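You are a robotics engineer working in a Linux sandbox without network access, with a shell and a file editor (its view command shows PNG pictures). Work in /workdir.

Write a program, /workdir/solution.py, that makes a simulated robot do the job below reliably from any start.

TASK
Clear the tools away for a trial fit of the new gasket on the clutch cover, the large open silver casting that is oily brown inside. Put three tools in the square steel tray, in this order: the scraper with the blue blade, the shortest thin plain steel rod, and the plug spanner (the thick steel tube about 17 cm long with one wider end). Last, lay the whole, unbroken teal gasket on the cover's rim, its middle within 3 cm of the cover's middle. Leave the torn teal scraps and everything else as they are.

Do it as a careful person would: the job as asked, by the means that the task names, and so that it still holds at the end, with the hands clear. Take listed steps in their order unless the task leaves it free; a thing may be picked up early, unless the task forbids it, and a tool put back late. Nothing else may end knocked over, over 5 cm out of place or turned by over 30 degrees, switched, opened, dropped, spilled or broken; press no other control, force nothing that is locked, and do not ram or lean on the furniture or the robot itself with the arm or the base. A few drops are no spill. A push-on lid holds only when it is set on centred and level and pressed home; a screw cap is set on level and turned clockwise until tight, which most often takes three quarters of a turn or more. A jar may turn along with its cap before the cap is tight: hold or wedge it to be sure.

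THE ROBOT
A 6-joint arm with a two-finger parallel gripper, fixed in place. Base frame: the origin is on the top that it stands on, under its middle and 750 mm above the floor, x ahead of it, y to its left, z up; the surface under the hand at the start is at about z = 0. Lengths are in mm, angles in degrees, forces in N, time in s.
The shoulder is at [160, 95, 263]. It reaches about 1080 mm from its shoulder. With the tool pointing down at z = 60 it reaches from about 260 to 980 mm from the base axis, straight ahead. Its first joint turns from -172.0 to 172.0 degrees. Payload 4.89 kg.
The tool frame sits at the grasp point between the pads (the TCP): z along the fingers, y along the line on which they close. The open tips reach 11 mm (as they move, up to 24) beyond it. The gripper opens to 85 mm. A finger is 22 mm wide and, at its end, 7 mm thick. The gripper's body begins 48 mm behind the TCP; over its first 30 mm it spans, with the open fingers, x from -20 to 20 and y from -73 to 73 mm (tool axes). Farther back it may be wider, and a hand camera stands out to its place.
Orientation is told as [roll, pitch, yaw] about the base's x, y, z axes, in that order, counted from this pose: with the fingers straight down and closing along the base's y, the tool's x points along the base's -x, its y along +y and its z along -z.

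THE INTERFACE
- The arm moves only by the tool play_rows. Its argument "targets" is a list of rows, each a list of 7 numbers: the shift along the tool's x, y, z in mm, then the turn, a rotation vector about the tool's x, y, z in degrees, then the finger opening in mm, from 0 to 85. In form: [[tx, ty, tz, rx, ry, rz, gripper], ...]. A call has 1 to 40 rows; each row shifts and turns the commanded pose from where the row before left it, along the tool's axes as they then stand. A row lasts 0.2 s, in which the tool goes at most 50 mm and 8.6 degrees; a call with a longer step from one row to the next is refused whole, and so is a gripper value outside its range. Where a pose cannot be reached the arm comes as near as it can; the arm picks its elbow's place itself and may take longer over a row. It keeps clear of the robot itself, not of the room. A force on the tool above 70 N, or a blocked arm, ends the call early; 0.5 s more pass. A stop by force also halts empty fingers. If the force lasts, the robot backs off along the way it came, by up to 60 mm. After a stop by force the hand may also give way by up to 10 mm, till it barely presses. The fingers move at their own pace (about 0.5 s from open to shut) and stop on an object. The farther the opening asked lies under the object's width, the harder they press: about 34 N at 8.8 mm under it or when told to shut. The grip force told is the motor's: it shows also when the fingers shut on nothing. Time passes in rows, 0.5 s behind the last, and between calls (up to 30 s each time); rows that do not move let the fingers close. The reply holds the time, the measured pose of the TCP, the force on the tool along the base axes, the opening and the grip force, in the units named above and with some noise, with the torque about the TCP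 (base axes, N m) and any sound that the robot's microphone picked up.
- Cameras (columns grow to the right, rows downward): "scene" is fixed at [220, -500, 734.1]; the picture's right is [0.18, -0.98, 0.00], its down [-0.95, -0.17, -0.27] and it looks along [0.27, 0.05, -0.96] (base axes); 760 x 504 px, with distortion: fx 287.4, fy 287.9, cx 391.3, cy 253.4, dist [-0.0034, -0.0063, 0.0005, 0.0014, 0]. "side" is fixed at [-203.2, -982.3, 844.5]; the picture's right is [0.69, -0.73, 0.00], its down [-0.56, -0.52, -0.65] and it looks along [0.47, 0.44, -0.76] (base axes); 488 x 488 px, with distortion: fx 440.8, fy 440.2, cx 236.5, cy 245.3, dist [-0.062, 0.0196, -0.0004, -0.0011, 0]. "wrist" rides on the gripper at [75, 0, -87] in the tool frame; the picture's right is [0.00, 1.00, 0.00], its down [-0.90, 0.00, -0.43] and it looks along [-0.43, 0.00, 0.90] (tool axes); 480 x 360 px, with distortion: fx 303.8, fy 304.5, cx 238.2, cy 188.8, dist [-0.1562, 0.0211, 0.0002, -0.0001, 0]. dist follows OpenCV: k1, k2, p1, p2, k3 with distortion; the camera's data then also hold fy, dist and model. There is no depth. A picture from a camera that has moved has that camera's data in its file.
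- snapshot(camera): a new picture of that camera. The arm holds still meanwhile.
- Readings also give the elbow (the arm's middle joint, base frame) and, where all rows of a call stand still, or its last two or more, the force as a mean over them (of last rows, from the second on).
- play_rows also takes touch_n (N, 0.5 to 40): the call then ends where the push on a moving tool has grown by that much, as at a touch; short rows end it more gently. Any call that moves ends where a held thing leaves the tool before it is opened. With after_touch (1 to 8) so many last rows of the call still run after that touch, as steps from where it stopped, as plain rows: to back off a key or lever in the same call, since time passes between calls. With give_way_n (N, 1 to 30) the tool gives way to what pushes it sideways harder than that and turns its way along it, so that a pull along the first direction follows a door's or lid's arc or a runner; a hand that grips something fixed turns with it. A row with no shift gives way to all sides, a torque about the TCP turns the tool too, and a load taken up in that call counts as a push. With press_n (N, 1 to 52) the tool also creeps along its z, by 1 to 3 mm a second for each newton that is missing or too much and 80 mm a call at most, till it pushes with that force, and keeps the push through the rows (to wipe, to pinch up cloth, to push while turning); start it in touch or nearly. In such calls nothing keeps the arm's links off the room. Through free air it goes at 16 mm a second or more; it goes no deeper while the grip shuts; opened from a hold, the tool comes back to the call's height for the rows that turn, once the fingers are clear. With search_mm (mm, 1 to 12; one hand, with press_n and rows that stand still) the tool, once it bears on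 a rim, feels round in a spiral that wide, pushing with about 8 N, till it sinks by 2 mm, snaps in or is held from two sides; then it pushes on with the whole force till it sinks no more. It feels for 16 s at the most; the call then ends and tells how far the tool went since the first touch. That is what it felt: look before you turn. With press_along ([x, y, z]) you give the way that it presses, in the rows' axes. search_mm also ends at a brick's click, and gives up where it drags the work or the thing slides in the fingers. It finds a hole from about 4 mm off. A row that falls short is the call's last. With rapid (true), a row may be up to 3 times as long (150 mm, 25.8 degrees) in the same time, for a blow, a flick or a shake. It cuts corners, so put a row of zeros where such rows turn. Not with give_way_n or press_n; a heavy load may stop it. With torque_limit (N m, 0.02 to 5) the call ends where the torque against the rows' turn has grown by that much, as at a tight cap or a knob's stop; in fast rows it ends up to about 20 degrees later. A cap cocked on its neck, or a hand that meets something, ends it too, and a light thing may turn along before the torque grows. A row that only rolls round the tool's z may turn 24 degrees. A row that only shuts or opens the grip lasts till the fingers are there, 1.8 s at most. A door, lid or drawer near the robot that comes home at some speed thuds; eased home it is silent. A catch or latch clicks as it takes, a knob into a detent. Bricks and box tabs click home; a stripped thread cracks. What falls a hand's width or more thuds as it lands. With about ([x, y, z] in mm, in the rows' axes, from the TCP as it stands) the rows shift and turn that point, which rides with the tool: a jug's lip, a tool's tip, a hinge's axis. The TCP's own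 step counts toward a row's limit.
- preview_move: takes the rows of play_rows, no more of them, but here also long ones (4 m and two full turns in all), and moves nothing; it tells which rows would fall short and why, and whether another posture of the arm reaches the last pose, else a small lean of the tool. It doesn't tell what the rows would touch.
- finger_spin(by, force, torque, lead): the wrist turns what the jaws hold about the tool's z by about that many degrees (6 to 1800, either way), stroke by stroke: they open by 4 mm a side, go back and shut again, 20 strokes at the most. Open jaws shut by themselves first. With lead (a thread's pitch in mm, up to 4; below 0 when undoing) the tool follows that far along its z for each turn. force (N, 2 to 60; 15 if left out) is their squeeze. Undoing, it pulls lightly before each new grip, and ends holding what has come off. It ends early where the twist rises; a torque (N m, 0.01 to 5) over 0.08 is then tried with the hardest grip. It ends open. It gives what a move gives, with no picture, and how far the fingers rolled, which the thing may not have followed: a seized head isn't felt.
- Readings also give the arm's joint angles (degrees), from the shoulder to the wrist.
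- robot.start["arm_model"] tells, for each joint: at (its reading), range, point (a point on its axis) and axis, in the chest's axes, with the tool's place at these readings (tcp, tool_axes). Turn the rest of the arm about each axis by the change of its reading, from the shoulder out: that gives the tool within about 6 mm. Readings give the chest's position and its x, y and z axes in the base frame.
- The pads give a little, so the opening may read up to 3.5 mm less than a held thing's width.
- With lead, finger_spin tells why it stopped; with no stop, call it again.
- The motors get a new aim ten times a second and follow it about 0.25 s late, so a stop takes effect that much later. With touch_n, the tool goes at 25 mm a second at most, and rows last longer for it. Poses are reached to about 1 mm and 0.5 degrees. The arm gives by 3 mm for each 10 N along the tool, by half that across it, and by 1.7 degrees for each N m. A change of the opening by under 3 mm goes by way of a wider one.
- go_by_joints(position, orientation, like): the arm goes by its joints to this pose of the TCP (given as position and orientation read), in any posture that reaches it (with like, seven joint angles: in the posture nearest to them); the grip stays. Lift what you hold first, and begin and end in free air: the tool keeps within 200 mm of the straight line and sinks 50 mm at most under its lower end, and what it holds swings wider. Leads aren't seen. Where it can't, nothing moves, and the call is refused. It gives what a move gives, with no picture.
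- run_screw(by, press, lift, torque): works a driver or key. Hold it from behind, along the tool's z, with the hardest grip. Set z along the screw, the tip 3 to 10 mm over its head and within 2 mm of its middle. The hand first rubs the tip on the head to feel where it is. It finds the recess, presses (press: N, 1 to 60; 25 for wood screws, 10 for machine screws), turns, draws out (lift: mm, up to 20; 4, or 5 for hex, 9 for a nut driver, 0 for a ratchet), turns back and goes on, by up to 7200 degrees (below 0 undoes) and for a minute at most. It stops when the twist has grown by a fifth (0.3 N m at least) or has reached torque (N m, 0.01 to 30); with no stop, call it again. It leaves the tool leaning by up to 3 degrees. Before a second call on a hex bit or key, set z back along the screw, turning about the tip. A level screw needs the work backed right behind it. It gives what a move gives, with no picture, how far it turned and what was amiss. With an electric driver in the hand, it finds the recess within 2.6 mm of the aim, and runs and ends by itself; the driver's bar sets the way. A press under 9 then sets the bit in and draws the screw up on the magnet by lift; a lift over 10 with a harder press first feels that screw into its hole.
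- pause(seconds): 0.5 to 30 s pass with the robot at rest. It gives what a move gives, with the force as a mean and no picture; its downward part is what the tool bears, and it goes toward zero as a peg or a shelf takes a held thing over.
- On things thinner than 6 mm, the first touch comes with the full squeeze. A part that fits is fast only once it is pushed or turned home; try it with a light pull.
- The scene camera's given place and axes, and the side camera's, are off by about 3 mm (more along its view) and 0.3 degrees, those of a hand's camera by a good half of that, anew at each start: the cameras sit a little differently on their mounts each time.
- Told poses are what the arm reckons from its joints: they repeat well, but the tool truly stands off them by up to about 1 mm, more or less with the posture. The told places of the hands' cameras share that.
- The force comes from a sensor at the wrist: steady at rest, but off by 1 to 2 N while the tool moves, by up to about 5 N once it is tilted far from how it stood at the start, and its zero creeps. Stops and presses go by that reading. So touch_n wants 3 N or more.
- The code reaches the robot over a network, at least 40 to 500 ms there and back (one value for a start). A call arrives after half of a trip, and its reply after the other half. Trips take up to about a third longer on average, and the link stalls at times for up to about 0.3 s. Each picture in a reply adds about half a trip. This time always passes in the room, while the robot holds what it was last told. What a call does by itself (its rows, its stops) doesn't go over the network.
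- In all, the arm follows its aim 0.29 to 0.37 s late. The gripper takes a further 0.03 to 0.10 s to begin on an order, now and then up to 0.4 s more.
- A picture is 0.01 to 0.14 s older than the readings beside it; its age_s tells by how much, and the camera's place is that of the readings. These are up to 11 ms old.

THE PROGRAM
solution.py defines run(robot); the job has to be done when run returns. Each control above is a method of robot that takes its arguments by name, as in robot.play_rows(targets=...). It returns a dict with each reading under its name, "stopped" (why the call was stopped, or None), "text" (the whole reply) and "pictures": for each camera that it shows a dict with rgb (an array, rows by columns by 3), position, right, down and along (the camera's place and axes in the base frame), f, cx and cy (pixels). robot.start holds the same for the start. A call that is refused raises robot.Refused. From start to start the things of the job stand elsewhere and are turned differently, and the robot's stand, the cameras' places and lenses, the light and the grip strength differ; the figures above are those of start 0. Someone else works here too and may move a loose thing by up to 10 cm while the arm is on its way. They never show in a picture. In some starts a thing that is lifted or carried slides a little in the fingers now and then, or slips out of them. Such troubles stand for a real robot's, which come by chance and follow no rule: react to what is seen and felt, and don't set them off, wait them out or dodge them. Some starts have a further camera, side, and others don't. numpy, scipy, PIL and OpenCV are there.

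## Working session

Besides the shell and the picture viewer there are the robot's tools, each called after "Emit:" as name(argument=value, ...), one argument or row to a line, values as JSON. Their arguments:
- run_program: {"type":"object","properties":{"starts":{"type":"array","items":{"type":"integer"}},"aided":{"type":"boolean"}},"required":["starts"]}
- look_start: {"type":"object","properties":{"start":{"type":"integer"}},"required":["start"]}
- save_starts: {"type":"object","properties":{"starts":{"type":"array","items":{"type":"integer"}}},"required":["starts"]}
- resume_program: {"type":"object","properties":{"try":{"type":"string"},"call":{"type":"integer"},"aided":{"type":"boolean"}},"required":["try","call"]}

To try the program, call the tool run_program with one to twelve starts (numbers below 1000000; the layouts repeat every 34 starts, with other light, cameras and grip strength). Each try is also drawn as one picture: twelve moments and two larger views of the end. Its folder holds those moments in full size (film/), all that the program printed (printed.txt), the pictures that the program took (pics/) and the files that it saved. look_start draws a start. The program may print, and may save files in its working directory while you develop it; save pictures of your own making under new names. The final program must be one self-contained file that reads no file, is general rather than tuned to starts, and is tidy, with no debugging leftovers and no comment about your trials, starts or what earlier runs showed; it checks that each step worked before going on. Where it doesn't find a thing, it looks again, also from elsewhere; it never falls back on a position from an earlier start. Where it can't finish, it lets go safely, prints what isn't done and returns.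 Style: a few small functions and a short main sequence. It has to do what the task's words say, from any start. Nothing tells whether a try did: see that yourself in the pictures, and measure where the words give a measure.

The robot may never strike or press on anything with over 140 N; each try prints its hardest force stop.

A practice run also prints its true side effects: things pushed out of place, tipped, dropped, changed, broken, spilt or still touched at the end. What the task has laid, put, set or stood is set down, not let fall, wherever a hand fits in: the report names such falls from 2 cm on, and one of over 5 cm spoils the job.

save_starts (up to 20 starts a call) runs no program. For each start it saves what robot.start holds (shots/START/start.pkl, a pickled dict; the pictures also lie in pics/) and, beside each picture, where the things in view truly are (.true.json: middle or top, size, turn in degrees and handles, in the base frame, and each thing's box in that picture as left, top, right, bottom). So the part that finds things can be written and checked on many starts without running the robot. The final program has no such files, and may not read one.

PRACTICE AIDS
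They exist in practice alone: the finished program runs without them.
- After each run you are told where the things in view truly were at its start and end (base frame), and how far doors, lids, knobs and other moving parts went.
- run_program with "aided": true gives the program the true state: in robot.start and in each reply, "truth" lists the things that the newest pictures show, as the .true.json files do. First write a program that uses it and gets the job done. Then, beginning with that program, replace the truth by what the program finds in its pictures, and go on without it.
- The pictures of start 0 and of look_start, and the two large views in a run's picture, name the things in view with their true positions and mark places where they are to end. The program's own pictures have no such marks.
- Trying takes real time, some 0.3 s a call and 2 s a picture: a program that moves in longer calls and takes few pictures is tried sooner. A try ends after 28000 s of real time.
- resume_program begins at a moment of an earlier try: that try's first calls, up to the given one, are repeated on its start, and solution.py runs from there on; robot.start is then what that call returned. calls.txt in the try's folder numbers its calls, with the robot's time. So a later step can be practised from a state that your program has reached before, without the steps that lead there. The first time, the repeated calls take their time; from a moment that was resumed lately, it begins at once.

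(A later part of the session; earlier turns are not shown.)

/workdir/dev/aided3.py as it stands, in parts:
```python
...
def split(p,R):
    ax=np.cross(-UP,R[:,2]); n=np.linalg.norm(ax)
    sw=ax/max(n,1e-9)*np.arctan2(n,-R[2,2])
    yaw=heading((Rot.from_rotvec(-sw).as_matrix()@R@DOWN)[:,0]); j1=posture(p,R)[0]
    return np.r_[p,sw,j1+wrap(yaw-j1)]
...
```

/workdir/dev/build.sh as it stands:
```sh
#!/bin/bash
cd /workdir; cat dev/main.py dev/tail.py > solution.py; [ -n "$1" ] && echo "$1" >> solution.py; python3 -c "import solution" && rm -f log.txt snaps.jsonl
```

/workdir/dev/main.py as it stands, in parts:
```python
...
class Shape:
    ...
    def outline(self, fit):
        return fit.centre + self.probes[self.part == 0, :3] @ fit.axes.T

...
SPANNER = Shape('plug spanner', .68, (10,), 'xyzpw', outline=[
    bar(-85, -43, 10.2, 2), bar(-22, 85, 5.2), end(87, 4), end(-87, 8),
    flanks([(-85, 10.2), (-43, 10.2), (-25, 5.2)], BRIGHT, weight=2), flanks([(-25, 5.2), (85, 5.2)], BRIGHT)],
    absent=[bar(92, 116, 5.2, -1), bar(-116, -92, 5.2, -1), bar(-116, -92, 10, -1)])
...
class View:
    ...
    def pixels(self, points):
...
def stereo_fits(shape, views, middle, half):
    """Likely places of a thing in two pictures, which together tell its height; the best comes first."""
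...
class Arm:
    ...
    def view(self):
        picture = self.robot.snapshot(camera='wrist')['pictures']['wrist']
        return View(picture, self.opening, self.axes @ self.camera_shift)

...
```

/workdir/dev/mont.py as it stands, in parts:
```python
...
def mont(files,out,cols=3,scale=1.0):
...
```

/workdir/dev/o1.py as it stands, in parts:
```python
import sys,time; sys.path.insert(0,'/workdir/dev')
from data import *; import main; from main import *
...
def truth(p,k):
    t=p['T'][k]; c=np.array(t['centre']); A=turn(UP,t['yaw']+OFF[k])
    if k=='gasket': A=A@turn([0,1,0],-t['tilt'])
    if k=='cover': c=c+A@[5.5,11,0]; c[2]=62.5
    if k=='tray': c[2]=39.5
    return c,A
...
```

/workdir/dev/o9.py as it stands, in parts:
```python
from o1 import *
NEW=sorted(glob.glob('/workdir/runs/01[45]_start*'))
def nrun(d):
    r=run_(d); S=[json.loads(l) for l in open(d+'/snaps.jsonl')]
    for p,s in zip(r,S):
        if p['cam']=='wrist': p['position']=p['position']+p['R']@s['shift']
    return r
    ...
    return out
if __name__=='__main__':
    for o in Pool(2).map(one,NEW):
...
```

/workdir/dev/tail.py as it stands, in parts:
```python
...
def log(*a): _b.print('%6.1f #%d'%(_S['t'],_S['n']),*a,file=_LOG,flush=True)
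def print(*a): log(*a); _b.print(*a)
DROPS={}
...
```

```bash
cd /workdir && grep -v "stereo tray\|pose\|OFF" runs/016_start1/log.txt | cut -c1-150
```

```text
   0.0 #0   guesses []
  12.9 #8 survey shift [0.2 0.2 1.6]
  12.9 #8   guesses [(0.72, 257, -880, 40), (0.36, 479, -125, 40), (0.36, 455, -94, 40)]
  20.9 #12   guesses [(0.92, 414, -195, 70), (0.58, 508, -284, 12), (0.47, 572, -410, 70)]
  33.9 #16   stereo scraper s0.95 at [ 412.7 -193.7   75.4] yaw -44.8 tilt 0.6 ERR [-1.8 -1.4  2.4] 0.2 others [0.65, 0.65, 0.48, 0.4]
  36.8 #18   confirm scraper s0.94 moved 2.0
  40.6 #19   lower gap -0.9 [ 375.1 -156.7   90.3] [0.7, 0.6, -0.7]
  42.7 #20   fingers 0 -> 28.0 41.9 [0.8, 0.5, -0.3]
  44.4 #21 DROP scraper row 10 of 27
  49.3 #22 Setback: the scraper slipped out of the fingers
  54.8 #26   stereo scraper s-0.01 at [ 224.2 -887.6   29.3] yaw -92.1 tilt 2.8 ERR [346.6 -23.6   8.3] 11.9 others [-0.02, -0.02, -0.02, -0.04, -0.04
  60.2 #28   guesses [(0.87, 332, -559, 12), (0.65, 322, -515, 70), (0.53, 300, -664, 12)]
  66.0 #32   stereo scraper s0.92 at [ 329.  -555.8   21. ] yaw -103.3 tilt 6.6 ERR [-0.7 -2.2 -0. ] 0.7 others [0.61, 0.58, 0.41]
  71.9 #34   lower gap 0.2 [ 341.4 -504.3   87.4] [0.6, 0.5, -0.2]
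  71.9 #35   confirm scraper s0.86 moved 2.3
  75.7 #36   lower gap -0.9 [ 341.4 -504.3   41.3] [0.4, 0.4, -0.6]
  77.6 #37   fingers 0 -> 28.4 42.6 [0.3, -0.2, -0.3]
  85.1 #40   lower gap 0.4 [ 216.  -833.9  111.5] [0.8, 0.3, -0.5]
  85.1 #41   confirm tray s0.62 moved 4.3
  91.4 #42   lower gap 8.1 [ 216.2 -833.    29.2] [1.3, 0.4, 0.1]
  92.9 #43   fingers 34 -> 34.0 0.0 [1.0, 0.8, -0.6]
 101.2 #49   stereo scraper s0.92 at [ 251.4 -875.2   15.3] yaw -50.1 tilt 0.7 ERR [-1.   0.1  0.3] -0.1 others [0.48, 0.46, 0.45]
 107.5 #53   stereo scraper s0.94 at [ 251.6 -875.5   15.2] yaw -50.0 tilt 1.2 ERR [-0.7  0.   0.2] -0.0 others [0.5, 0.47]
 107.5 #53 Done: put the scraper in the tray
 113.4 #57   guesses [(0.88, 465, -141, 62), (0.39, 83, -458, 62)]
 124.4 #61   stereo clutch cover s0.96 at [ 464.2 -142.    62.5] yaw -44.6 tilt 0.0 ERR [-1.8 -0.3  0. ] 0.4 others [0.28, 0.25, 0.23, 0.2]
 127.0 #63   guesses [(0.83, 477, -132, 15), (0.6, 397, -234, 15), (0.63, 576, -243, 15)]
 132.1 #67   stereo short rod s0.77 at [ 470.3 -129.7   25.4] yaw 158.9 tilt 0.4 ERR [-0.4 -0.9  1.4] -0.4 others [0.53, 0.45, 0.44]
 137.2 #69   lower gap 0.1 [ 456.4 -124.1   84.8] [1.1, 0.5, -0.6]
 137.2 #70   confirm short rod s0.67 moved 0.8
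 141.1 #71   lower gap -0.1 [ 456.9 -124.4   39.6] [1.3, 0.4, -0.3]
 142.6 #72   fingers 0 -> 10.0 42.8 [2.3, 1.0, -0.2]
 144.7 #73 DROP short rod row 13 of 31
 150.2 #74 Setback: the short rod slipped out of the fingers
 155.7 #78   stereo short rod s-0.00 at [ 232.1 -824.4   -1.3] yaw 134.8 tilt 0.2 ERR [-116.4 -182.1   -6.3] -42.5 others [-0.03, -0.03, -0.03, -0.06,
 160.9 #80   guesses [(0.91, 356, -644, 15), (0.44, 365, -541, 15), (0.49, 528, -502, 15)]
 166.4 #84   stereo short rod s0.93 at [ 356.9 -647.1    8. ] yaw 169.1 tilt 0.8 ERR [-0.1  0.9  3. ] -8.2 others [0.48, 0.45]
 173.4 #86   lower gap -0.4 [ 342.1 -644.5   71.3] [1.3, 0.6, -0.1]
 173.4 #87   confirm short rod s0.89 moved 1.8
 177.3 #88   lower gap 1.1 [ 341.5 -644.3   27.8] [1.6, 0.1, -0.2]
 178.8 #89   fingers 0 -> 9.6 42.1 [1.5, 0.4, 0.3]
 185.6 #92   lower gap -0.2 [ 272.3 -847.3  110.9] [0.5, 0.3, -1.3]
 185.6 #93   confirm tray s0.74 moved 1.3
 191.8 #94   lower gap 10.8 [ 272.3 -848.7   31.9] [0.9, 0.1, 0.1]
 193.3 #95   fingers 16 -> 15.6 0.1 [0.8, 0.6, -0.3]
 201.6 #101   stereo short rod s0.88 at [ 281.1 -860.2    8.7] yaw 128.9 tilt 1.0 ERR [-1.2  0.  -0.3] -8.4 others [0.67, 0.59, 0.57]
 207.6 #105   stereo short rod s0.81 at [ 284.7 -862.9   -1.1] yaw 129.8 tilt 3.8 ERR [  3.3   0.4 -10.1] -7.5 others [0.68, 0.66]
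 207.6 #105 Done: put the short rod in the tray
 213.0 #109   guesses [(0.88, 598, -482, 10), (0.6, 108, -465, 10), (0.58, 575, -777, 10)]
 223.9 #113   stereo plug spanner s0.87 at [ 597.  -481.2   10.8] yaw -140.0 tilt 2.1 ERR [-3.1 -3.7  0.8] 0.5 others [0.66, 0.56, 0.43, 0.38]
 232.3 #115   lower gap 0.1 [ 641.7 -444.1   70. ] [0.9, 0.8, -0.4]
 232.3 #116   confirm plug spanner s0.66 moved 1.6
 236.1 #117   lower gap 0.1 [ 641.5 -444.    25. ] [1.1, 0.8, -0.2]
 237.6 #118   fingers 0 -> 19.6 43.0 [0.8, 1.0, 0.0]
 239.9 #119 DROP plug spanner row 10 of 28
 244.8 #120 Setback: the plug spanner slipped out of the fingers
 249.9 #124   stereo plug spanner s0.02 at [ 292.9 -801.1   13.7] yaw 59.2 tilt 0.8 ERR [120.   -3.5   3.7] -177.3 others [0.02, 0.02, 0.01, -0.05]
 255.3 #126   guesses [(0.83, 359, -701, 10), (0.45, 466, -594, 10), (0.51, 572, -811, 10)]
 260.8 #130   stereo plug spanner s0.95 at [ 358.7 -699.4   13. ] yaw -124.8 tilt 0.9 ERR [-1.2 -4.8  3. ] -1.3 others [0.58, 0.37, 0.34]
 268.3 #132   lower gap -0.3 [ 391.7 -652.2   69.6] [0.8, 0.5, -0.7]
 268.3 #133   confirm plug spanner s0.68 moved 2.3
 272.1 #134   lower gap 0.4 [ 391.4 -652.1   25.3] [1.2, 0.3, -0.1]
 273.6 #135   fingers 0 -> 19.6 43.2 [1.4, 0.0, 0.2]
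 280.3 #138   lower gap -0.2 [ 312.  -837.3  109.4] [0.8, 0.2, -2.0]
 280.3 #139   confirm tray s0.89 moved 2.3
 286.6 #140   lower gap 12.1 [ 311.4 -838.8   31.7] [1.4, 1.6, -0.2]
 287.9 #141   fingers 26 -> 25.6 0.1 [1.1, 0.1, -0.9]
 296.9 #147   stereo plug spanner s0.63 at [ 276.2 -895.5   18.2] yaw -120.3 tilt 0.3 ERR [ 8.9  0.7 -4.8] 7.2 others [0.46, 0.43, 0.38, 0.29]
 303.0 #151   stereo plug spanner s0.57 at [ 272.9 -896.4   22.8] yaw -122.1 tilt 0.6 ERR [11.6 -1.3 -0.2] 5.4 others [0.46, 0.41, 0.37, 0.24]
 303.0 #151 Done: put the plug spanner in the tray
 312.6 #155   stereo clutch cover s0.96 at [ 464.  -142.    62.5] yaw -44.6 tilt 0.0 ERR [-1.2  0.3  0. ] 0.4 others [0.27, 0.26, 0.25, 0.25]
 312.6 #155   guesses [(0.97, 88, -457, 43), (0.82, 465, -141, 62), (0.38, 506, -156, 4)]
 328.6 #159   stereo gasket s0.97 at [  88.3 -456.5   43.3] yaw -44.8 tilt 7.0 ERR [-0.1  0.5  0.3] 0.2 others [0.32, 0.32, 0.29, 0.24]
 334.2 #161   confirm gasket s0.99 moved 1.8
 339.5 #162   lower gap 0.1 [ 119.9 -559.5   68. ] [0.9, 0.4, -0.2]
 341.0 #163   fingers 0 -> 6.4 41.9 [1.1, 0.1, -0.4]
 345.7 #165 DROP gasket row 8 of 30
 351.2 #166 Setback: the gasket slipped out of the fingers
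 358.3 #170   stereo clutch cover s0.96 at [ 464.1 -141.8   62.5] yaw -44.5 tilt 0.0 ERR [-1.3  0.5  0. ] 0.5 others [0.28, 0.27, 0.26, 0.26]
 362.9 #172   guesses [(0.76, 210, -434, 28)]
 368.9 #176   stereo gasket s0.96 at [ 213.8 -426.1   30.9] yaw -44.8 tilt 12.4 ERR [-0.1 -0.2 -0.1] 0.2 others [0.31, 0.25, 0.19]
 374.3 #178   confirm gasket s0.99 moved 1.0
 379.0 #179   lower gap 11.5 [ 248.4 -528.4   70.3] [0.9, -0.2, -0.3]
 380.6 #180   fingers 0 -> 5.6 40.2 [0.9, 0.0, -0.5]
 381.7 #181 Setback: the gasket slipped out of the fingers
 390.8 #186   stereo clutch cover s0.96 at [ 464.1 -142.    62.5] yaw -44.6 tilt 0.0 ERR [-1.2  0.4  0. ] 0.4 others [0.27, 0.26, 0.26, 0.26]
 395.6 #188   guesses [(0.71, 201, -440, 29)]
 401.9 #192   stereo gasket s0.97 at [ 203.5 -433.5   31.1] yaw -37.8 tilt 12.3 ERR [-0.7  0.1  0.1] 0.2 others [0.32, 0.25, 0.25, 0.23]
 407.6 #194   confirm gasket s0.99 moved 1.6
 412.7 #195   lower gap 8.8 [ 249.4 -530.6   68. ] [1.9, 0.2, -0.3]
 414.2 #196   fingers 0 -> 6.4 42.2 [1.2, 0.6, -0.3]
 425.5 #201   confirm clutch cover s0.79 moved 1.3
 435.5 #202   lower gap 9.1 [ 496.6 -247.3   86. ] [2.0, 0.0, -0.1]
 437.0 #203   fingers 12 -> 12.0 0.0 [1.2, 0.3, -1.3]
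 444.0 #208   stereo gasket s0.97 at [ 463.2 -142.3   64.4] yaw -43.7 tilt 0.7 ERR [ 0.4 -1.5  1.4] 0.3 others [0.34, 0.33, 0.28, 0.2]
 444.0 #208 Done: lay the gasket on the cover
 444.0 #208 end cpu 47
```

```bash
cd /workdir && cat >> dev/tail.py <<'E'
def random_drops(names=('scraper','short rod','plug spanner','gasket')):
    global run; inner=run
    def run(robot):
        rng=np.random.default_rng(int(robot.start['pictures']['wrist']['rgb'].sum()))
        for n in names:
            DROPS[n]=[(int(rng.choice([1,2,2,2,3] if n=='gasket' else [1,2,2,2,3,4])),rng.uniform(.05,1))]
        log(DROPS); inner(robot)
E
dev/build.sh "random_drops()"
```

```text
(no output)
```

Emit:
run_program(
  starts=[3,9,16,23],
  aided=true,
)

```text
start 3: the program ran to its end; ended at 498 s after 216 calls; force stops 0; side effects: clutch cover was pushed out of place; new gasket was dropped, not set down; new cover gasket was let fall 13 cm into its place; picture: runs/017_start3/film.png
truly, at the start (base frame, mm): blue plastic scraper middle [416.0, -264.0, 73.0], turned -45.0 degrees; steel soaking tray middle [232.0, -933.0, 20.0], turned 79.0 degrees; short steel bar middle [471.0, -200.0, 24.0], turned -49.0 degrees; long plug spanner middle [597.0, -556.0, 10.0], turned -45.0 degrees; new cover gasket middle [88.0, -528.0, 43.0], turned -45.0 degrees; clutch cover middle [454.0, -218.0, 31.0], turned -45.0 degrees; small nut middle [291.0, -568.0, 3.0], turned -35.0 degrees; rubber mallet middle [92.0, -516.0, 29.0], turned -45.0 degrees; clutch hub middle [436.0, -413.0, 16.0], turned -45.0 degrees; gasket scrap middle [239.0, -242.0, 1.0], turned -45.0 degrees; socket extension bar middle [418.0, -639.0, 13.0], turned -45.0 degrees; rear brake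 pedal middle [656.0, -317.0, 264.0], turned to -0.0 degrees (shut 0.0, open 11.0); T-handle socket wrench middle [575.0, -514.0, 7.0], turned -45.0 degrees; folding footrest middle [604.0, -193.0, 303.0], turned to -0.0 degrees (shut 0.0, open 80.0); used clutch spring middle [507.0, -733.0, 20.0], turned -45.0 degrees; steel socket middle [537.0, -704.0, 14.0], turned -118.0 degrees
truly, at the end (base frame, mm): blue plastic scraper middle [224.0, -930.0, 15.0], turned -55.0 degrees; steel soaking tray middle [232.0, -933.0, 20.0], turned 79.0 degrees; short steel bar middle [258.0, -911.0, 9.0], turned -83.0 degrees; long plug spanner middle [256.0, -943.0, 21.0], turned 133.0 degrees; new cover gasket middle [496.0, -247.0, 63.0], turned -28.0 degrees; clutch cover middle [490.0, -256.0, 31.0], turned -30.0 degrees; folding footrest middle [604.0, -193.0, 303.0], turned to -0.0 degrees (shut 0.0, open 80.0); rear brake pedal middle [656.0, -317.0, 264.0], turned to -0.0 degrees (shut 0.0, open 11.0); clutch release lever middle [442.0, -132.0, 31.0], turned to -0.0 degrees (shut 0.0, open 35.0); clutch hub middle [436.0, -413.0, 16.0], turned -45.0 degrees; gasket scrap middle [239.0, -242.0, 1.0], turned -45.0 degrees; black breather cover middle [256.0, -99.0, 10.0], turned -45.0 degrees; torn gasket strip middle [359.0, -7.0, 1.0], turned -45.0 degrees; dried mud crumb middle [697.0, -225.0, 4.0], turned -45.0 degrees; yellow oil pump gear middle [855.0, -335.0, 278.0], turned to 0.0 degrees (shut 0.0, open 360.0)
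truly, parts that move: rear brake pedal turns from 0 (shut) to 11 (open) degrees: -0 at the start, -0 to -0 on the way, -0 at the end; folding footrest turns from 0 (shut) to 80 (open) degrees: -0 at the start, -0 to -0 on the way, -0 at the end; clutch release lever turns from 0 (shut) to 35 (open) degrees: -0 at the start, -0 to -0 on the way, -0 at the end; rear wheel turns from 0 (shut) to 360 (open) degrees: 0 at the start, 0 to 0 on the way, 0 at the end; yellow oil pump gear turns from 0 (shut) to 360 (open) degrees: 0 at the start, 0 to 0 on the way, 0 at the end
Setback: the scraper slipped out of the fingers
Done: put the scraper in the tray
Setback: the short rod slipped out of the fingers
Done: put the short rod in the tray
Setback: the plug spanner slipped out of the fingers
Done: put the plug spanner in the tray
Setback: the gasket slipped out of the fingers
Setback: the clutch cover was not where it had been seen
Done: lay the gasket on the cover

start 9: the program ran to its end; ended at 397 s after 223 calls; force stops 0; side effects: none; picture: runs/017_start9/film.png
truly, at the start (base frame, mm): blue plastic scraper middle [416.0, -194.0, 73.0], turned -45.0 degrees; steel soaking tray middle [150.0, -781.0, 20.0], turned -47.0 degrees; short steel bar middle [471.0, -129.0, 24.0], turned -49.0 degrees; long plug spanner middle [597.0, -485.0, 10.0], turned -45.0 degrees; new cover gasket middle [88.0, -457.0, 43.0], turned -45.0 degrees; clutch cover middle [454.0, -147.0, 31.0], turned -45.0 degrees; folding footrest middle [604.0, -122.0, 303.0], turned to -0.0 degrees (shut 0.0, open 80.0); rear brake pedal middle [656.0, -246.0, 264.0], turned to -0.0 degrees (shut 0.0, open 11.0); clutch release lever middle [440.0, -14.0, 31.0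], turned to -0.0 degrees (shut 0.0, open 35.0); clutch hub middle [436.0, -342.0, 16.0], turned -45.0 degrees; gasket scrap middle [239.0, -171.0, 1.0], turned -45.0 degrees; black breather cover middle [256.0, -28.0, 10.0], turned -45.0 degrees; dried mud crumb middle [697.0, -154.0, 4.0], turned -45.0 degrees; torn gasket strip middle [359.0, 64.0, 1.0], turned -45.0 degrees; yellow oil pump gear middle [855.0, -264.0, 278.0], turned to 0.0 degrees (shut 0.0, open 360.0)
truly, at the end (base frame, mm): blue plastic scraper middle [157.0, -777.0, 15.0], turned -93.0 degrees; steel soaking tray middle [150.0, -781.0, 20.0], turned -47.0 degrees; short steel bar middle [117.0, -780.0, 9.0], turned -120.0 degrees; long plug spanner middle [246.0, -790.0, 43.0], turned 51.0 degrees; new cover gasket middle [88.0, -457.0, 43.0], turned -45.0 degrees; clutch cover middle [454.0, -147.0, 31.0], turned -45.0 degrees; rubber mallet middle [92.0, -445.0, 29.0], turned -45.0 degrees; socket extension bar middle [418.0, -568.0, 13.0], turned -45.0 degrees; used clutch spring middle [483.0, -683.0, 12.0], turned -78.0 degrees; used clutch spring middle [487.0, -702.0, 12.0], turned -78.0 degrees; used clutch spring middle [491.0, -721.0, 12.0], turned -78.0 degrees
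truly, parts that move: folding footrest turns from 0 (shut) to 80 (open) degrees: -0 at the start, -0 to -0 on the way, -0 at the end; rear brake pedal turns from 0 (shut) to 11 (open) degrees: -0 at the start, -0 to -0 on the way, -0 at the end; clutch release lever turns from 0 (shut) to 35 (open) degrees: -0 at the start, -0 to -0 on the way, -0 at the end; yellow oil pump gear turns from 0 (shut) to 360 (open) degrees: 0 at the start, 0 to 0 on the way, 0 at the end
Setback: the scraper slipped out of the fingers
Setback: the scraper was not where it had been seen
Done: put the scraper in the tray
Done: put the short rod in the tray
Setback: the plug spanner slipped out of the fingers
Setback: the plug spanner was not where it had been seen
Setback: the fingers did not close on the plug spanner
Setback: the plug spanner was not where it had been seen
Setback: the fingers came down on something
Setback: the plug spanner was not seen in the tray
Not done: put the plug spanner in the tray; lay the gasket on the cover

start 16: the program ran to its end; ended at 292 s after 165 calls; force stops 0; side effects: none; picture: runs/017_start16/film.png
truly, at the start (base frame, mm): blue plastic scraper middle [451.0, -229.0, 73.0], turned -45.0 degrees; steel soaking tray middle [357.0, -969.0, 20.0], turned 105.0 degrees; short steel bar middle [506.0, -165.0, 24.0], turned -49.0 degrees; long plug spanner middle [632.0, -521.0, 10.0], turned -45.0 degrees; new cover gasket middle [123.0, -493.0, 43.0], turned -45.0 degrees; clutch cover middle [489.0, -182.0, 31.0], turned -45.0 degrees; rubber mallet middle [127.0, -481.0, 29.0], turned -45.0 degrees; small nut middle [326.0, -533.0, 3.0], turned -35.0 degrees
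truly, at the end (base frame, mm): blue plastic scraper middle [350.0, -971.0, 15.0], turned -29.0 degrees; steel soaking tray middle [357.0, -969.0, 20.0], turned 105.0 degrees; short steel bar middle [373.0, -939.0, 9.0], turned -9.0 degrees; long plug spanner middle [393.0, -961.0, 19.0], turned 166.0 degrees; new cover gasket middle [123.0, -493.0, 43.0], turned -45.0 degrees; clutch cover middle [489.0, -182.0, 31.0], turned -45.0 degrees; used clutch spring middle [526.0, -756.0, 12.0], turned -78.0 degrees; used clutch spring middle [522.0, -737.0, 12.0], turned -78.0 degrees; oil spinner cup middle [560.0, -793.0, 11.0], turned -45.0 degrees; used clutch spring middle [518.0, -719.0, 12.0], turned -78.0 degrees; clutch lifter plate middle [577.0, -744.0, 24.0], turned -67.0 degrees; used clutch spring middle [542.0, -698.0, 20.0], turned -45.0 degrees; primary drive gear middle [573.0, -729.0, 11.0], turned -45.0 degrees; socket extension bar middle [453.0, -603.0, 13.0], turned -45.0 degrees; black side panel middle [602.0, -739.0, 12.0], turned -45.0 degrees; steel socket middle [572.0, -669.0, 14.0], turned -118.0 degrees
truly, parts that move: folding footrest turns from 0 (shut) to 80 (open) degrees: -0 at the start, -0 to -0 on the way, -0 at the end; clutch release lever turns from 0 (shut) to 35 (open) degrees: -0 at the start, -0 to -0 on the way, -0 at the end; rear brake pedal turns from 0 (shut) to 11 (open) degrees: -0 at the start, -0 to -0 on the way, -0 at the end
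Setback: the scraper slipped out of the fingers
Done: put the scraper in the tray
Setback: the short rod slipped out of the fingers
Done: put the short rod in the tray
Setback: the plug spanner slipped out of the fingers
Setback: the plug spanner was not where it had been seen
Setback: the plug spanner is out of reach
Setback: the plug spanner is out of reach
Setback: the plug spanner is out of reach
Setback: the plug spanner was not seen in the tray
Not done: put the plug spanner in the tray; lay the gasket on the cover

start 23: the program ran to its end; ended at 579 s after 281 calls; force stops 0; side effects: clutch cover was pushed out of place; new gasket was dropped, not set down; new cover gasket was let fall 8 cm into its place; picture: runs/017_start23/film.png
truly, at the start (base frame, mm): blue plastic scraper middle [415.0, -265.0, 73.0], turned -45.0 degrees; steel soaking tray middle [308.0, -1016.0, 20.0], turned 16.0 degrees; short steel bar middle [471.0, -200.0, 24.0], turned -49.0 degrees; long plug spanner middle [597.0, -556.0, 10.0], turned -45.0 degrees; new cover gasket middle [88.0, -528.0, 43.0], turned -45.0 degrees; clutch cover middle [454.0, -218.0, 31.0], turned -45.0 degrees; rubber mallet middle [92.0, -516.0, 29.0], turned -45.0 degrees; gasket scrap middle [239.0, -242.0, 1.0], turned -45.0 degrees; small nut middle [290.0, -568.0, 3.0], turned -35.0 degrees; clutch hub middle [436.0, -413.0, 16.0], turned -45.0 degrees; black breather cover middle [256.0, -99.0, 10.0], turned -45.0 degrees; socket extension bar middle [418.0, -639.0, 13.0], turned -45.0 degrees
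truly, at the end (base frame, mm): blue plastic scraper middle [316.0, -1005.0, 15.0], turned -122.0 degrees; steel soaking tray middle [310.0, -1010.0, 20.0], turned 15.0 degrees; short steel bar middle [279.0, -993.0, 9.0], turned -149.0 degrees; long plug spanner middle [286.0, -1017.0, 24.0], turned 48.0 degrees; new cover gasket middle [518.0, -247.0, 63.0], turned -61.0 degrees; clutch cover middle [507.0, -284.0, 31.0], turned -36.0 degrees; folding footrest middle [604.0, -193.0, 303.0], turned to -0.0 degrees (shut 0.0, open 80.0); rear brake pedal middle [656.0, -317.0, 264.0], turned to -0.0 degrees (shut 0.0, open 11.0); clutch release lever middle [474.0, -155.0, 31.0], turned to -0.0 degrees (shut 0.0, open 35.0); clutch hub middle [436.0, -414.0, 16.0], turned -46.0 degrees; gasket scrap middle [239.0, -242.0, 1.0], turned -45.0 degrees; black breather cover middle [256.0, -99.0, 10.0], turned -45.0 degrees; yellow oil pump gear middle [855.0, -335.0, 278.0], turned to 0.0 degrees (shut 0.0, open 360.0); torn gasket strip middle [359.0, -7.0, 1.0], turned -45.0 degrees; T-handle socket wrench middle [574.0, -514.0, 7.0], turned -45.0 degrees
truly, parts that move: folding footrest turns from 0 (shut) to 80 (open) degrees: -0 at the start, -0 to -0 on the way, -0 at the end; clutch release lever turns from 0 (shut) to 35 (open) degrees: -0 at the start, -0 to -0 on the way, -0 at the end; rear brake pedal turns from 0 (shut) to 11 (open) degrees: -0 at the start, -0 to -0 on the way, -0 at the end; rear wheel turns from 0 (shut) to 360 (open) degrees: 0 at the start, 0 to 0 on the way, 0 at the end; yellow oil pump gear turns from 0 (shut) to 360 (open) degrees: 0 at the start, 0 to 0 on the way, 0 at the end
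Setback: the scraper slipped out of the fingers
Setback: the fingers did not close on the scraper
Setback: the scraper was not where it had been seen
Done: put the scraper in the tray
Setback: the short rod slipped out of the fingers
Done: put the short rod in the tray
Setback: the plug spanner slipped out of the fingers
Setback: the plug spanner was not where it had been seen
Done: put the plug spanner in the tray
Setback: the gasket slipped out of the fingers
Setback: the clutch cover was not where it had been seen
Setback: the clutch cover was not where it had been seen
Done: lay the gasket on the cover
```

```bash
cd /workdir && for s in 3 23; do echo == $s; head -1 runs/017_start$s/log.txt | cut -c1-250; sed -n '/Done: put the plug/,$p' runs/017_start$s/log.txt | grep -v "stereo tray\|pose\|OFF\|guesses" | sed 's/others.*//' | cut -c8-130; done; for s in 9 16; do echo == $s;  sed -n '/DROP plug/,$p' runs/017_start$s/log.txt | grep -v "stereo tray\|OFF" | sed 's/others.*//'| cut -c8-130 | head -18; done
```

```text
== 3
   0.0 #0 {'scraper': [(4, 0.2365159392844191)], 'short rod': [(2, 0.46507667588963136)], 'plug spanner': [(2, 0.4105718653163919)], 'gasket': [(2, 0.9515590741116572)]}
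#153 Done: put the plug spanner in the tray
#157   stereo clutch cover s0.94 at [ 462.3 -212.3   62.5] yaw -44.3 tilt 0.0 ERR [-2.9 -0.4  0. ] 0.7 
#161   stereo gasket s0.96 at [  87.7 -526.8   43.5] yaw -45.0 tilt 7.1 ERR [-1.   0.6  0.5] 0.0 
#163   confirm gasket s0.99 moved 1.9
#164   lower gap 0.2 [ 119.1 -630.1   68.7] [0.5, -0.4, 1.0]
#165   fingers 0 -> 6.3 29.8 [0.4, -0.5, 0.4]
#167 DROP gasket row 30 of 33
#168 Setback: the gasket slipped out of the fingers
#172   stereo clutch cover s0.69 at [ 461.4 -212.3   62.5] yaw -44.5 tilt 0.0 ERR [-3.6 -1.   0. ] 0.5 
#178   stereo gasket s0.88 at [ 457.3 -216.2   62.7] yaw -41.9 tilt 0.5 ERR [ 0.3 -2.8 -0.3] 0.1 
#180   confirm gasket s0.87 moved 2.1
#181   lower gap -0.2 [ 495.3 -319.4   74.8] [0.4, 0.4, 0.4]
#182   fingers 0 -> 7.9 30.8 [2.5, 2.8, 0.5]
#187   confirm clutch cover s0.24 moved 11.3
#187 Setback: the clutch cover was not where it had been seen
#190   lower gap 16.1 [ 495.7 -318.6   91.1] [0.2, 0.0, 0.3]
#191   fingers 12 -> 11.9 0.0 [0.5, 0.2, 0.2]
#196   stereo clutch cover s0.89 at [ 496.7 -247.7   62.5] yaw -29.3 tilt 0.0 ERR [-3.8 -0.4  0. ] 0.7 
#200   stereo gasket s0.93 at [ 457.6 -214.9   60.3] yaw -41.3 tilt 7.9 ERR [-1.2 -2.3 -0.7] -0.3 
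#202   confirm gasket s0.99 moved 2.1
#203   lower gap -0.4 [ 494.  -316.2   86.4] [0.5, 0.0, 1.2]
#204   fingers 0 -> 6.3 29.1 [0.2, 0.1, 1.2]
#209   confirm clutch cover s0.80 moved 2.4
#210   lower gap 10.1 [ 555.9 -340.6   87. ] [-0.1, 0.7, 2.7]
#211   fingers 12 -> 11.9 0.0 [0.5, 0.6, 0.7]
#216   stereo gasket s0.92 at [ 494.7 -247.8   62.7] yaw -28.1 tilt 0.8 ERR [-0.7 -1.3 -0.3] -0.1 
#216 Done: lay the gasket on the cover
#216 end cpu 50
== 23
   0.0 #0 {'scraper': [(3, 0.5348409090081125)], 'short rod': [(1, 0.18197094932987262)], 'plug spanner': [(2, 0.38817989806972003)], 'gasket': [(3, 0.3795627314234151)]}
#187 Done: put the plug spanner in the tray
#191   stereo clutch cover s0.95 at [ 462.6 -212.2   62.5] yaw -44.8 tilt 0.0 ERR [-2.8 -0.1  0. ] 0.2 
#195   stereo gasket s0.97 at [  87.8 -526.5   42.5] yaw -45.3 tilt 7.3 ERR [-1.2  0.9 -0.5] -0.3 
#197   confirm gasket s0.99 moved 3.2
#198   lower gap -0.7 [ 118.2 -629.7   67.3] [0.3, 0.0, 0.4]
#199   fingers 0 -> 6.5 43.8 [0.4, 0.4, 0.6]
#204   confirm clutch cover s0.79 moved 2.4
#204 DROP gasket row 14 of 39
#205 Setback: the gasket slipped out of the fingers
#209   stereo clutch cover s0.95 at [ 462.2 -213.2   62.5] yaw -44.9 tilt 0.0 ERR [-2.3 -1.1  0. ] 0.1 
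#215   stereo gasket s0.96 at [ 461.3 -214.9   62.1] yaw -45.1 tilt 1.2 ERR [ 0.1 -2.5 -0.9] -0.1 
#217   confirm gasket s0.99 moved 2.3
#218   lower gap -1.2 [ 493.8 -320.5   75.3] [0.0, 0.1, 0.9]
#219   fingers 0 -> 7.2 45.1 [3.5, 2.3, 2.7]
#224   confirm clutch cover s0.20 moved 9.9
#224 Setback: the clutch cover was not where it had been seen
#227   lower gap 146.3 [ 495.6 -320.7  221.7] [0.1, 0.1, 1.2]
#228   fingers 11 -> 10.8 0.2 [0.3, 0.2, -0.2]
#233   stereo clutch cover s0.25 at [ 497.8 -228.1   62.5] yaw 12.7 tilt 0.0 ERR [-45.8  28.8   0. ] 48.7 
#239   stereo clutch cover s0.86 at [ 518.6 -246.2   62.5] yaw -63.1 tilt 0.0 ERR [-18.3  26.4   0. ] -27.1 
#243   stereo gasket s0.93 at [ 519.4 -247.    61.3] yaw -63.2 tilt 0.1 ERR [ 1.5 -1.5 -1.7] -0.2 
#245   confirm gasket s0.93 moved 1.2
#246   lower gap 2.0 [ 516.3 -357.3   75.9] [-0.5, 0.5, 2.0]
#247   fingers 0 -> 6.5 43.6 [-0.1, -0.4, 1.1]
#252   confirm clutch cover s0.25 moved 1.0
#252 Setback: the clutch cover was not where it had been seen
#255   lower gap 0.0 [ 516.3 -357.4   76.1] [-0.3, 0.9, 4.7]
#256   fingers 12 -> 12.8 0.2 [0.0, 1.3, 4.2]
#261   stereo clutch cover s0.86 at [ 517.6 -247.7   62.5] yaw -62.6 tilt 0.0 ERR [-18.3  24.6   0. ] -26.6 
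#265   stereo gasket s0.91 at [ 516.2 -248.6   63.5] yaw -62.2 tilt 0.3 ERR [ 1.  -3.7  0.5] -0.2 
#267   confirm gasket s0.93 moved 3.8
#268   lower gap 0.7 [ 515.6 -359.5   75.9] [-0.3, 0.2, 0.9]
#269   fingers 0 -> 6.5 43.9 [0.0, -0.7, 2.0]
#274   confirm clutch cover s0.20 moved 1.6
#275   lower gap 2.3 [ 516.4 -358.9   79.2] [0.1, 0.6, 1.2]
#276   fingers 12 -> 12.8 0.1 [0.7, 0.3, 1.2]
#281   stereo gasket s0.91 at [ 515.  -249.4   62.9] yaw -61.2 tilt 0.4 ERR [ 0.7 -3.7 -0.1] -0.2 
#281 Done: lay the gasket on the cover
#281 end cpu 57
== 9
#120 DROP plug spanner row 18 of 27
#121 Setback: the plug spanner slipped out of the fingers
#125   stereo plug spanner s0.50 at [ 238.2 -784.4    2.8] yaw -41.0 tilt 0.5 ERR [ -9.5  -1.5 -40.2] 3.5 
#129   stereo plug spanner s0.54 at [ 244.6 -792.8   -7.5] yaw -42.9 tilt 2.5 ERR [  0.9  -3.  -50.5] 1.6 
#129   pose [ 202.1 -753.4   24.9] lean 0 tilt 0
#131   lower gap 0.0 [ 202.7 -753.1   69.9] [0.1, -0.2, 0.2]
#132   confirm plug spanner s0.31 moved 11.7
#132 Setback: the plug spanner was not where it had been seen
#141   stereo plug spanner s0.48 at [ 253.2 -795.2   37. ] yaw -45.3 tilt 0.1 ERR [ 8.8  1.3 -6. ] -0.8 
#143   guesses [(0.6, 135, -758, 10), (0.4, 264, -828, 10), (0.44, 201, -727, 10)]
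#147   stereo plug spanner s0.61 at [ 132.9 -764.4    6.5] yaw 87.0 tilt 1.6 ERR [-98.6 -61.  -36.5] 131.5 
#151   stereo plug spanner s0.45 at [ 253.1 -796.2   60.6] yaw -44.2 tilt 1.2 ERR [ 9.4  0.5 17.6] 0.3 
#155   stereo plug spanner s0.55 at [ 208.1 -740.3   18.5] yaw 129.3 tilt 2.9 ERR [-61.9   8.9 -24.5] 173.8 
#163 survey shift [-0.4 -1.1 -1.2]
#163   guesses [(0.73, 544, -490, 10), (0.58, 127, -485, 10), (0.57, 575, -778, 10)]
#167   stereo plug spanner s0.40 at [ 531.  -507.8    6.7] yaw 51.2 tilt 0.9 ERR [  5.5 401.1 -36.3] 95.7 
#171   stereo plug spanner s0.56 at [ 129.6 -484.1   19.3] yaw -47.6 tilt 4.5 ERR [-297.4  136.5  -23.7] -3.1 
#175   stereo plug spanner s0.69 at [ 576.2 -774.9    7.5] yaw 36.7 tilt 8.8 ERR [224.9 242.2 -35.5] 81.2 
== 16
#118 DROP plug spanner row 0 of 2
#119 Setback: the plug spanner slipped out of the fingers
#123   stereo plug spanner s0.51 at [ 394.8 -982.1    6.6] yaw -95.3 tilt 0.1 ERR [-19.3  -8.7 -12.4] -165.8 
#127   stereo plug spanner s0.57 at [ 388.7 -984.4   10.4] yaw -100.0 tilt 0.1 ERR [-23.5  -3.8  -8.6] -170.5 
#127   pose [ 397.9 -922.2   26.9] lean 16 tilt 17
#129   lower gap 0.0 [ 398.1 -921.8   71.9] [0.3, 0.0, -0.4]
#130   confirm plug spanner s0.29 moved 3.6
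#130 Setback: the plug spanner was not where it had been seen
#139   stereo plug spanner s0.69 at [ 365.  -949.9    1.8] yaw 150.6 tilt 0.4 ERR [  1.2  30.1 -17.2] 80.1 
#139 Setback: the plug spanner is out of reach
#147   stereo plug spanner s0.68 at [ 366.  -948.1    6.1] yaw 150.1 tilt 0.8 ERR [  3.1  29.8 -12.9] 79.6 
#149   guesses [(0.64, 364, -947, 10), (0.59, 311, -915, 10), (0.5, 402, -1066, 10)]
#153   stereo plug spanner s0.69 at [ 367.9 -949.7    5.6] yaw 148.6 tilt 3.1 ERR [  2.3  27.4 -13.4] 78.1 
#153 Setback: the plug spanner is out of reach
#161   stereo plug spanner s0.69 at [ 366.2 -949.5    3.9] yaw 150.3 tilt 0.6 ERR [  1.9  29.1 -15.1] 79.8 
#161 Setback: the plug spanner is out of reach
#165   stereo plug spanner s0.06 at [ 362.9 -946.8    9.8] yaw 150.3 tilt 0.3 ERR [ 3.3 33.1 -9.2] 79.8 
#165 Setback: the plug spanner was not seen in the tray
```

```bash
cd /workdir && cat > dev/pic.py <<'E'
import sys; sys.path.insert(0,'/workdir/dev')
from o9 import *
def calls(d):
    return [int(l.split()[0]) for l in open(d+'/calls.txt') if 'snapshot' in l]
def at(d,*ns):
    r=nrun(d); c=calls(d); return [r[c.index(n)] for n in ns]
if __name__=='__main__':
    ps=at('/workdir/runs/'+sys.argv[1],*map(int,sys.argv[2:]))
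    mont([cv2.cvtColor(p['rgb'],cv2.COLOR_RGB2BGR) for p in ps],'view/p.png',min(3,len(ps)),1.0)
E
python3 dev/pic.py 017_start9 123 125 127 129 132 143; python3 - <<'E'
import sys; sys.path.insert(0,'/workdir/dev')
from pic import *
print(at('/workdir/runs/017_start9',129)[0]['T']['spanner'])
E
```

```text
{'name': 'long plug spanner', 'centre': [246.0, -790.0, 43.0], 'size': [34.0, 175.0, 21.0], 'yaw': 51.0, 'tilt': 24, 'foot_top_z': [1.0, 86.0]}
```

View /workdir/view/p.png

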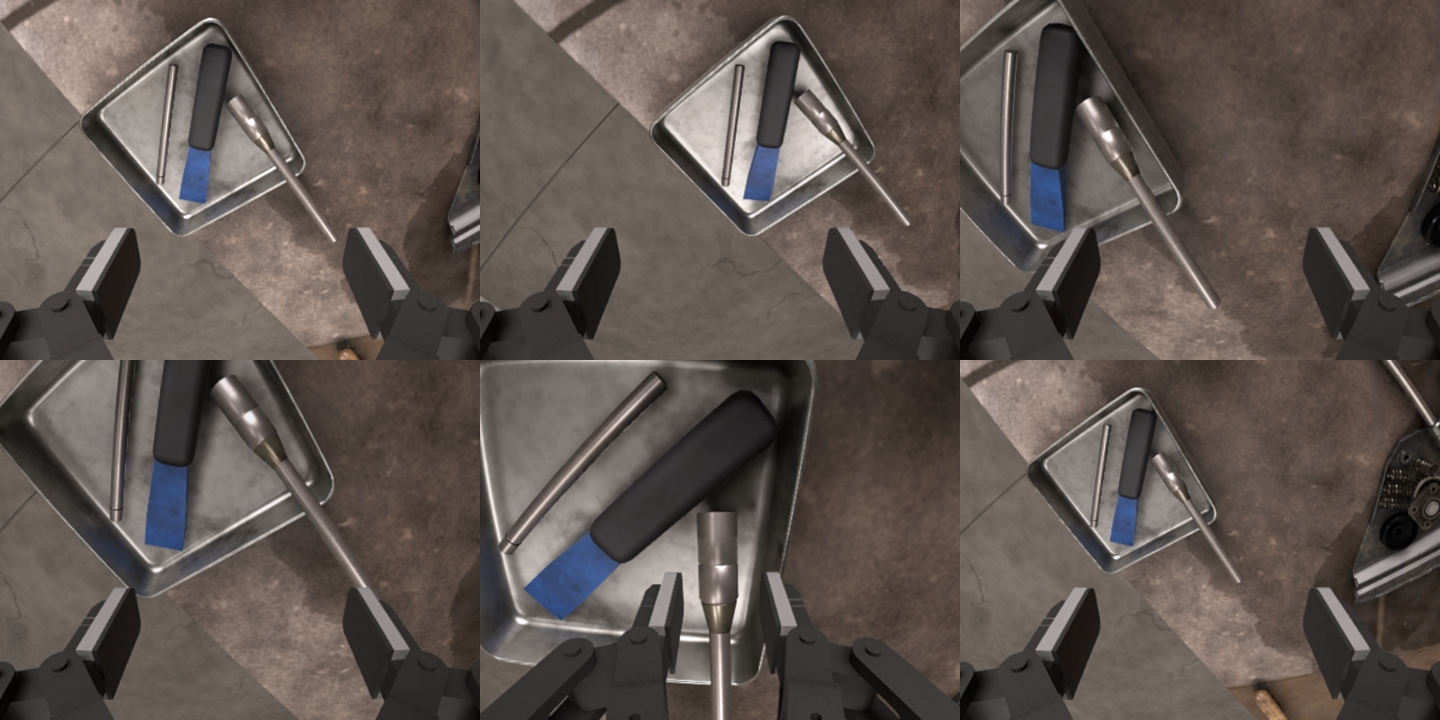

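```bash
cd /workdir && cat >> dev/pic.py <<'E'
def draw(p,sh,f,zoom=2,half=110,col=(0,255,0)):
    v=V(p); im=cv2.resize(cv2.cvtColor(p['rgb'],cv2.COLOR_RGB2BGR),None,fx=zoom,fy=zoom,interpolation=cv2.INTER_CUBIC)
    u,w,_=v.pixels(sh.outline(f))
    for a,b in zip(u,w): cv2.circle(im,(int((a+.5)*zoom),int((b+.5)*zoom)),1,col,-1)
    cu,cw,_=v.pixels(f.centre); im=cv2.copyMakeBorder(im,*[half*zoom]*4,cv2.BORDER_CONSTANT)
    cu,cw=int(np.clip(cu,0,479)*zoom),int(np.clip(cw,0,359)*zoom)
    return im[cw:cw+2*half*zoom,cu:cu+2*half*zoom]
E
cat > dev/o15.py <<'E'
from pic import *
ims=[]
for d in ('015_start48','015_start33','015_start32'):
    d='/workdir/runs/'+d
    n=[int(l.split('#')[1].split()[0]) for l in open(d+'/log.txt') if 'stereo plug' in l][0]
    ps=at(d,n-2,n); c,A=truth(ps[1],'spanner')
    fs=stereo_fits(SPANNER,[V(p) for p in ps],c,50); print([(round(float(f.score),2),err('spanner',f,c,A).round(1).tolist()) for f in fs[:3]])
    ims+=[draw(p,SPANNER,fs[0],2,125) for p in ps]
mont(ims[::2]+ims[1::2],'view/p.png',3)
E
python3 dev/o15.py
```

```text
[(0.76, [-5.6, -3.4, -2.4, -1.8]), (0.73, [-3.4, 0.1, -9.6, 0.7]), (0.52, [-23.1, -2.8, -2.2, -3.4])]
[(0.76, [-5.8, -3.2, -3.1, -1.9]), (0.71, [0.9, -5.2, 3.5, -2.4]), (0.58, [11.6, -3.2, -0.7, -2.6])]
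[(0.8, [-4.1, -3.1, -1.3, -0.3]), (0.75, [4.8, -6.8, 4.5, -2.9]), (0.74, [-6.4, -3.3, -4.3, -2.3])]
```

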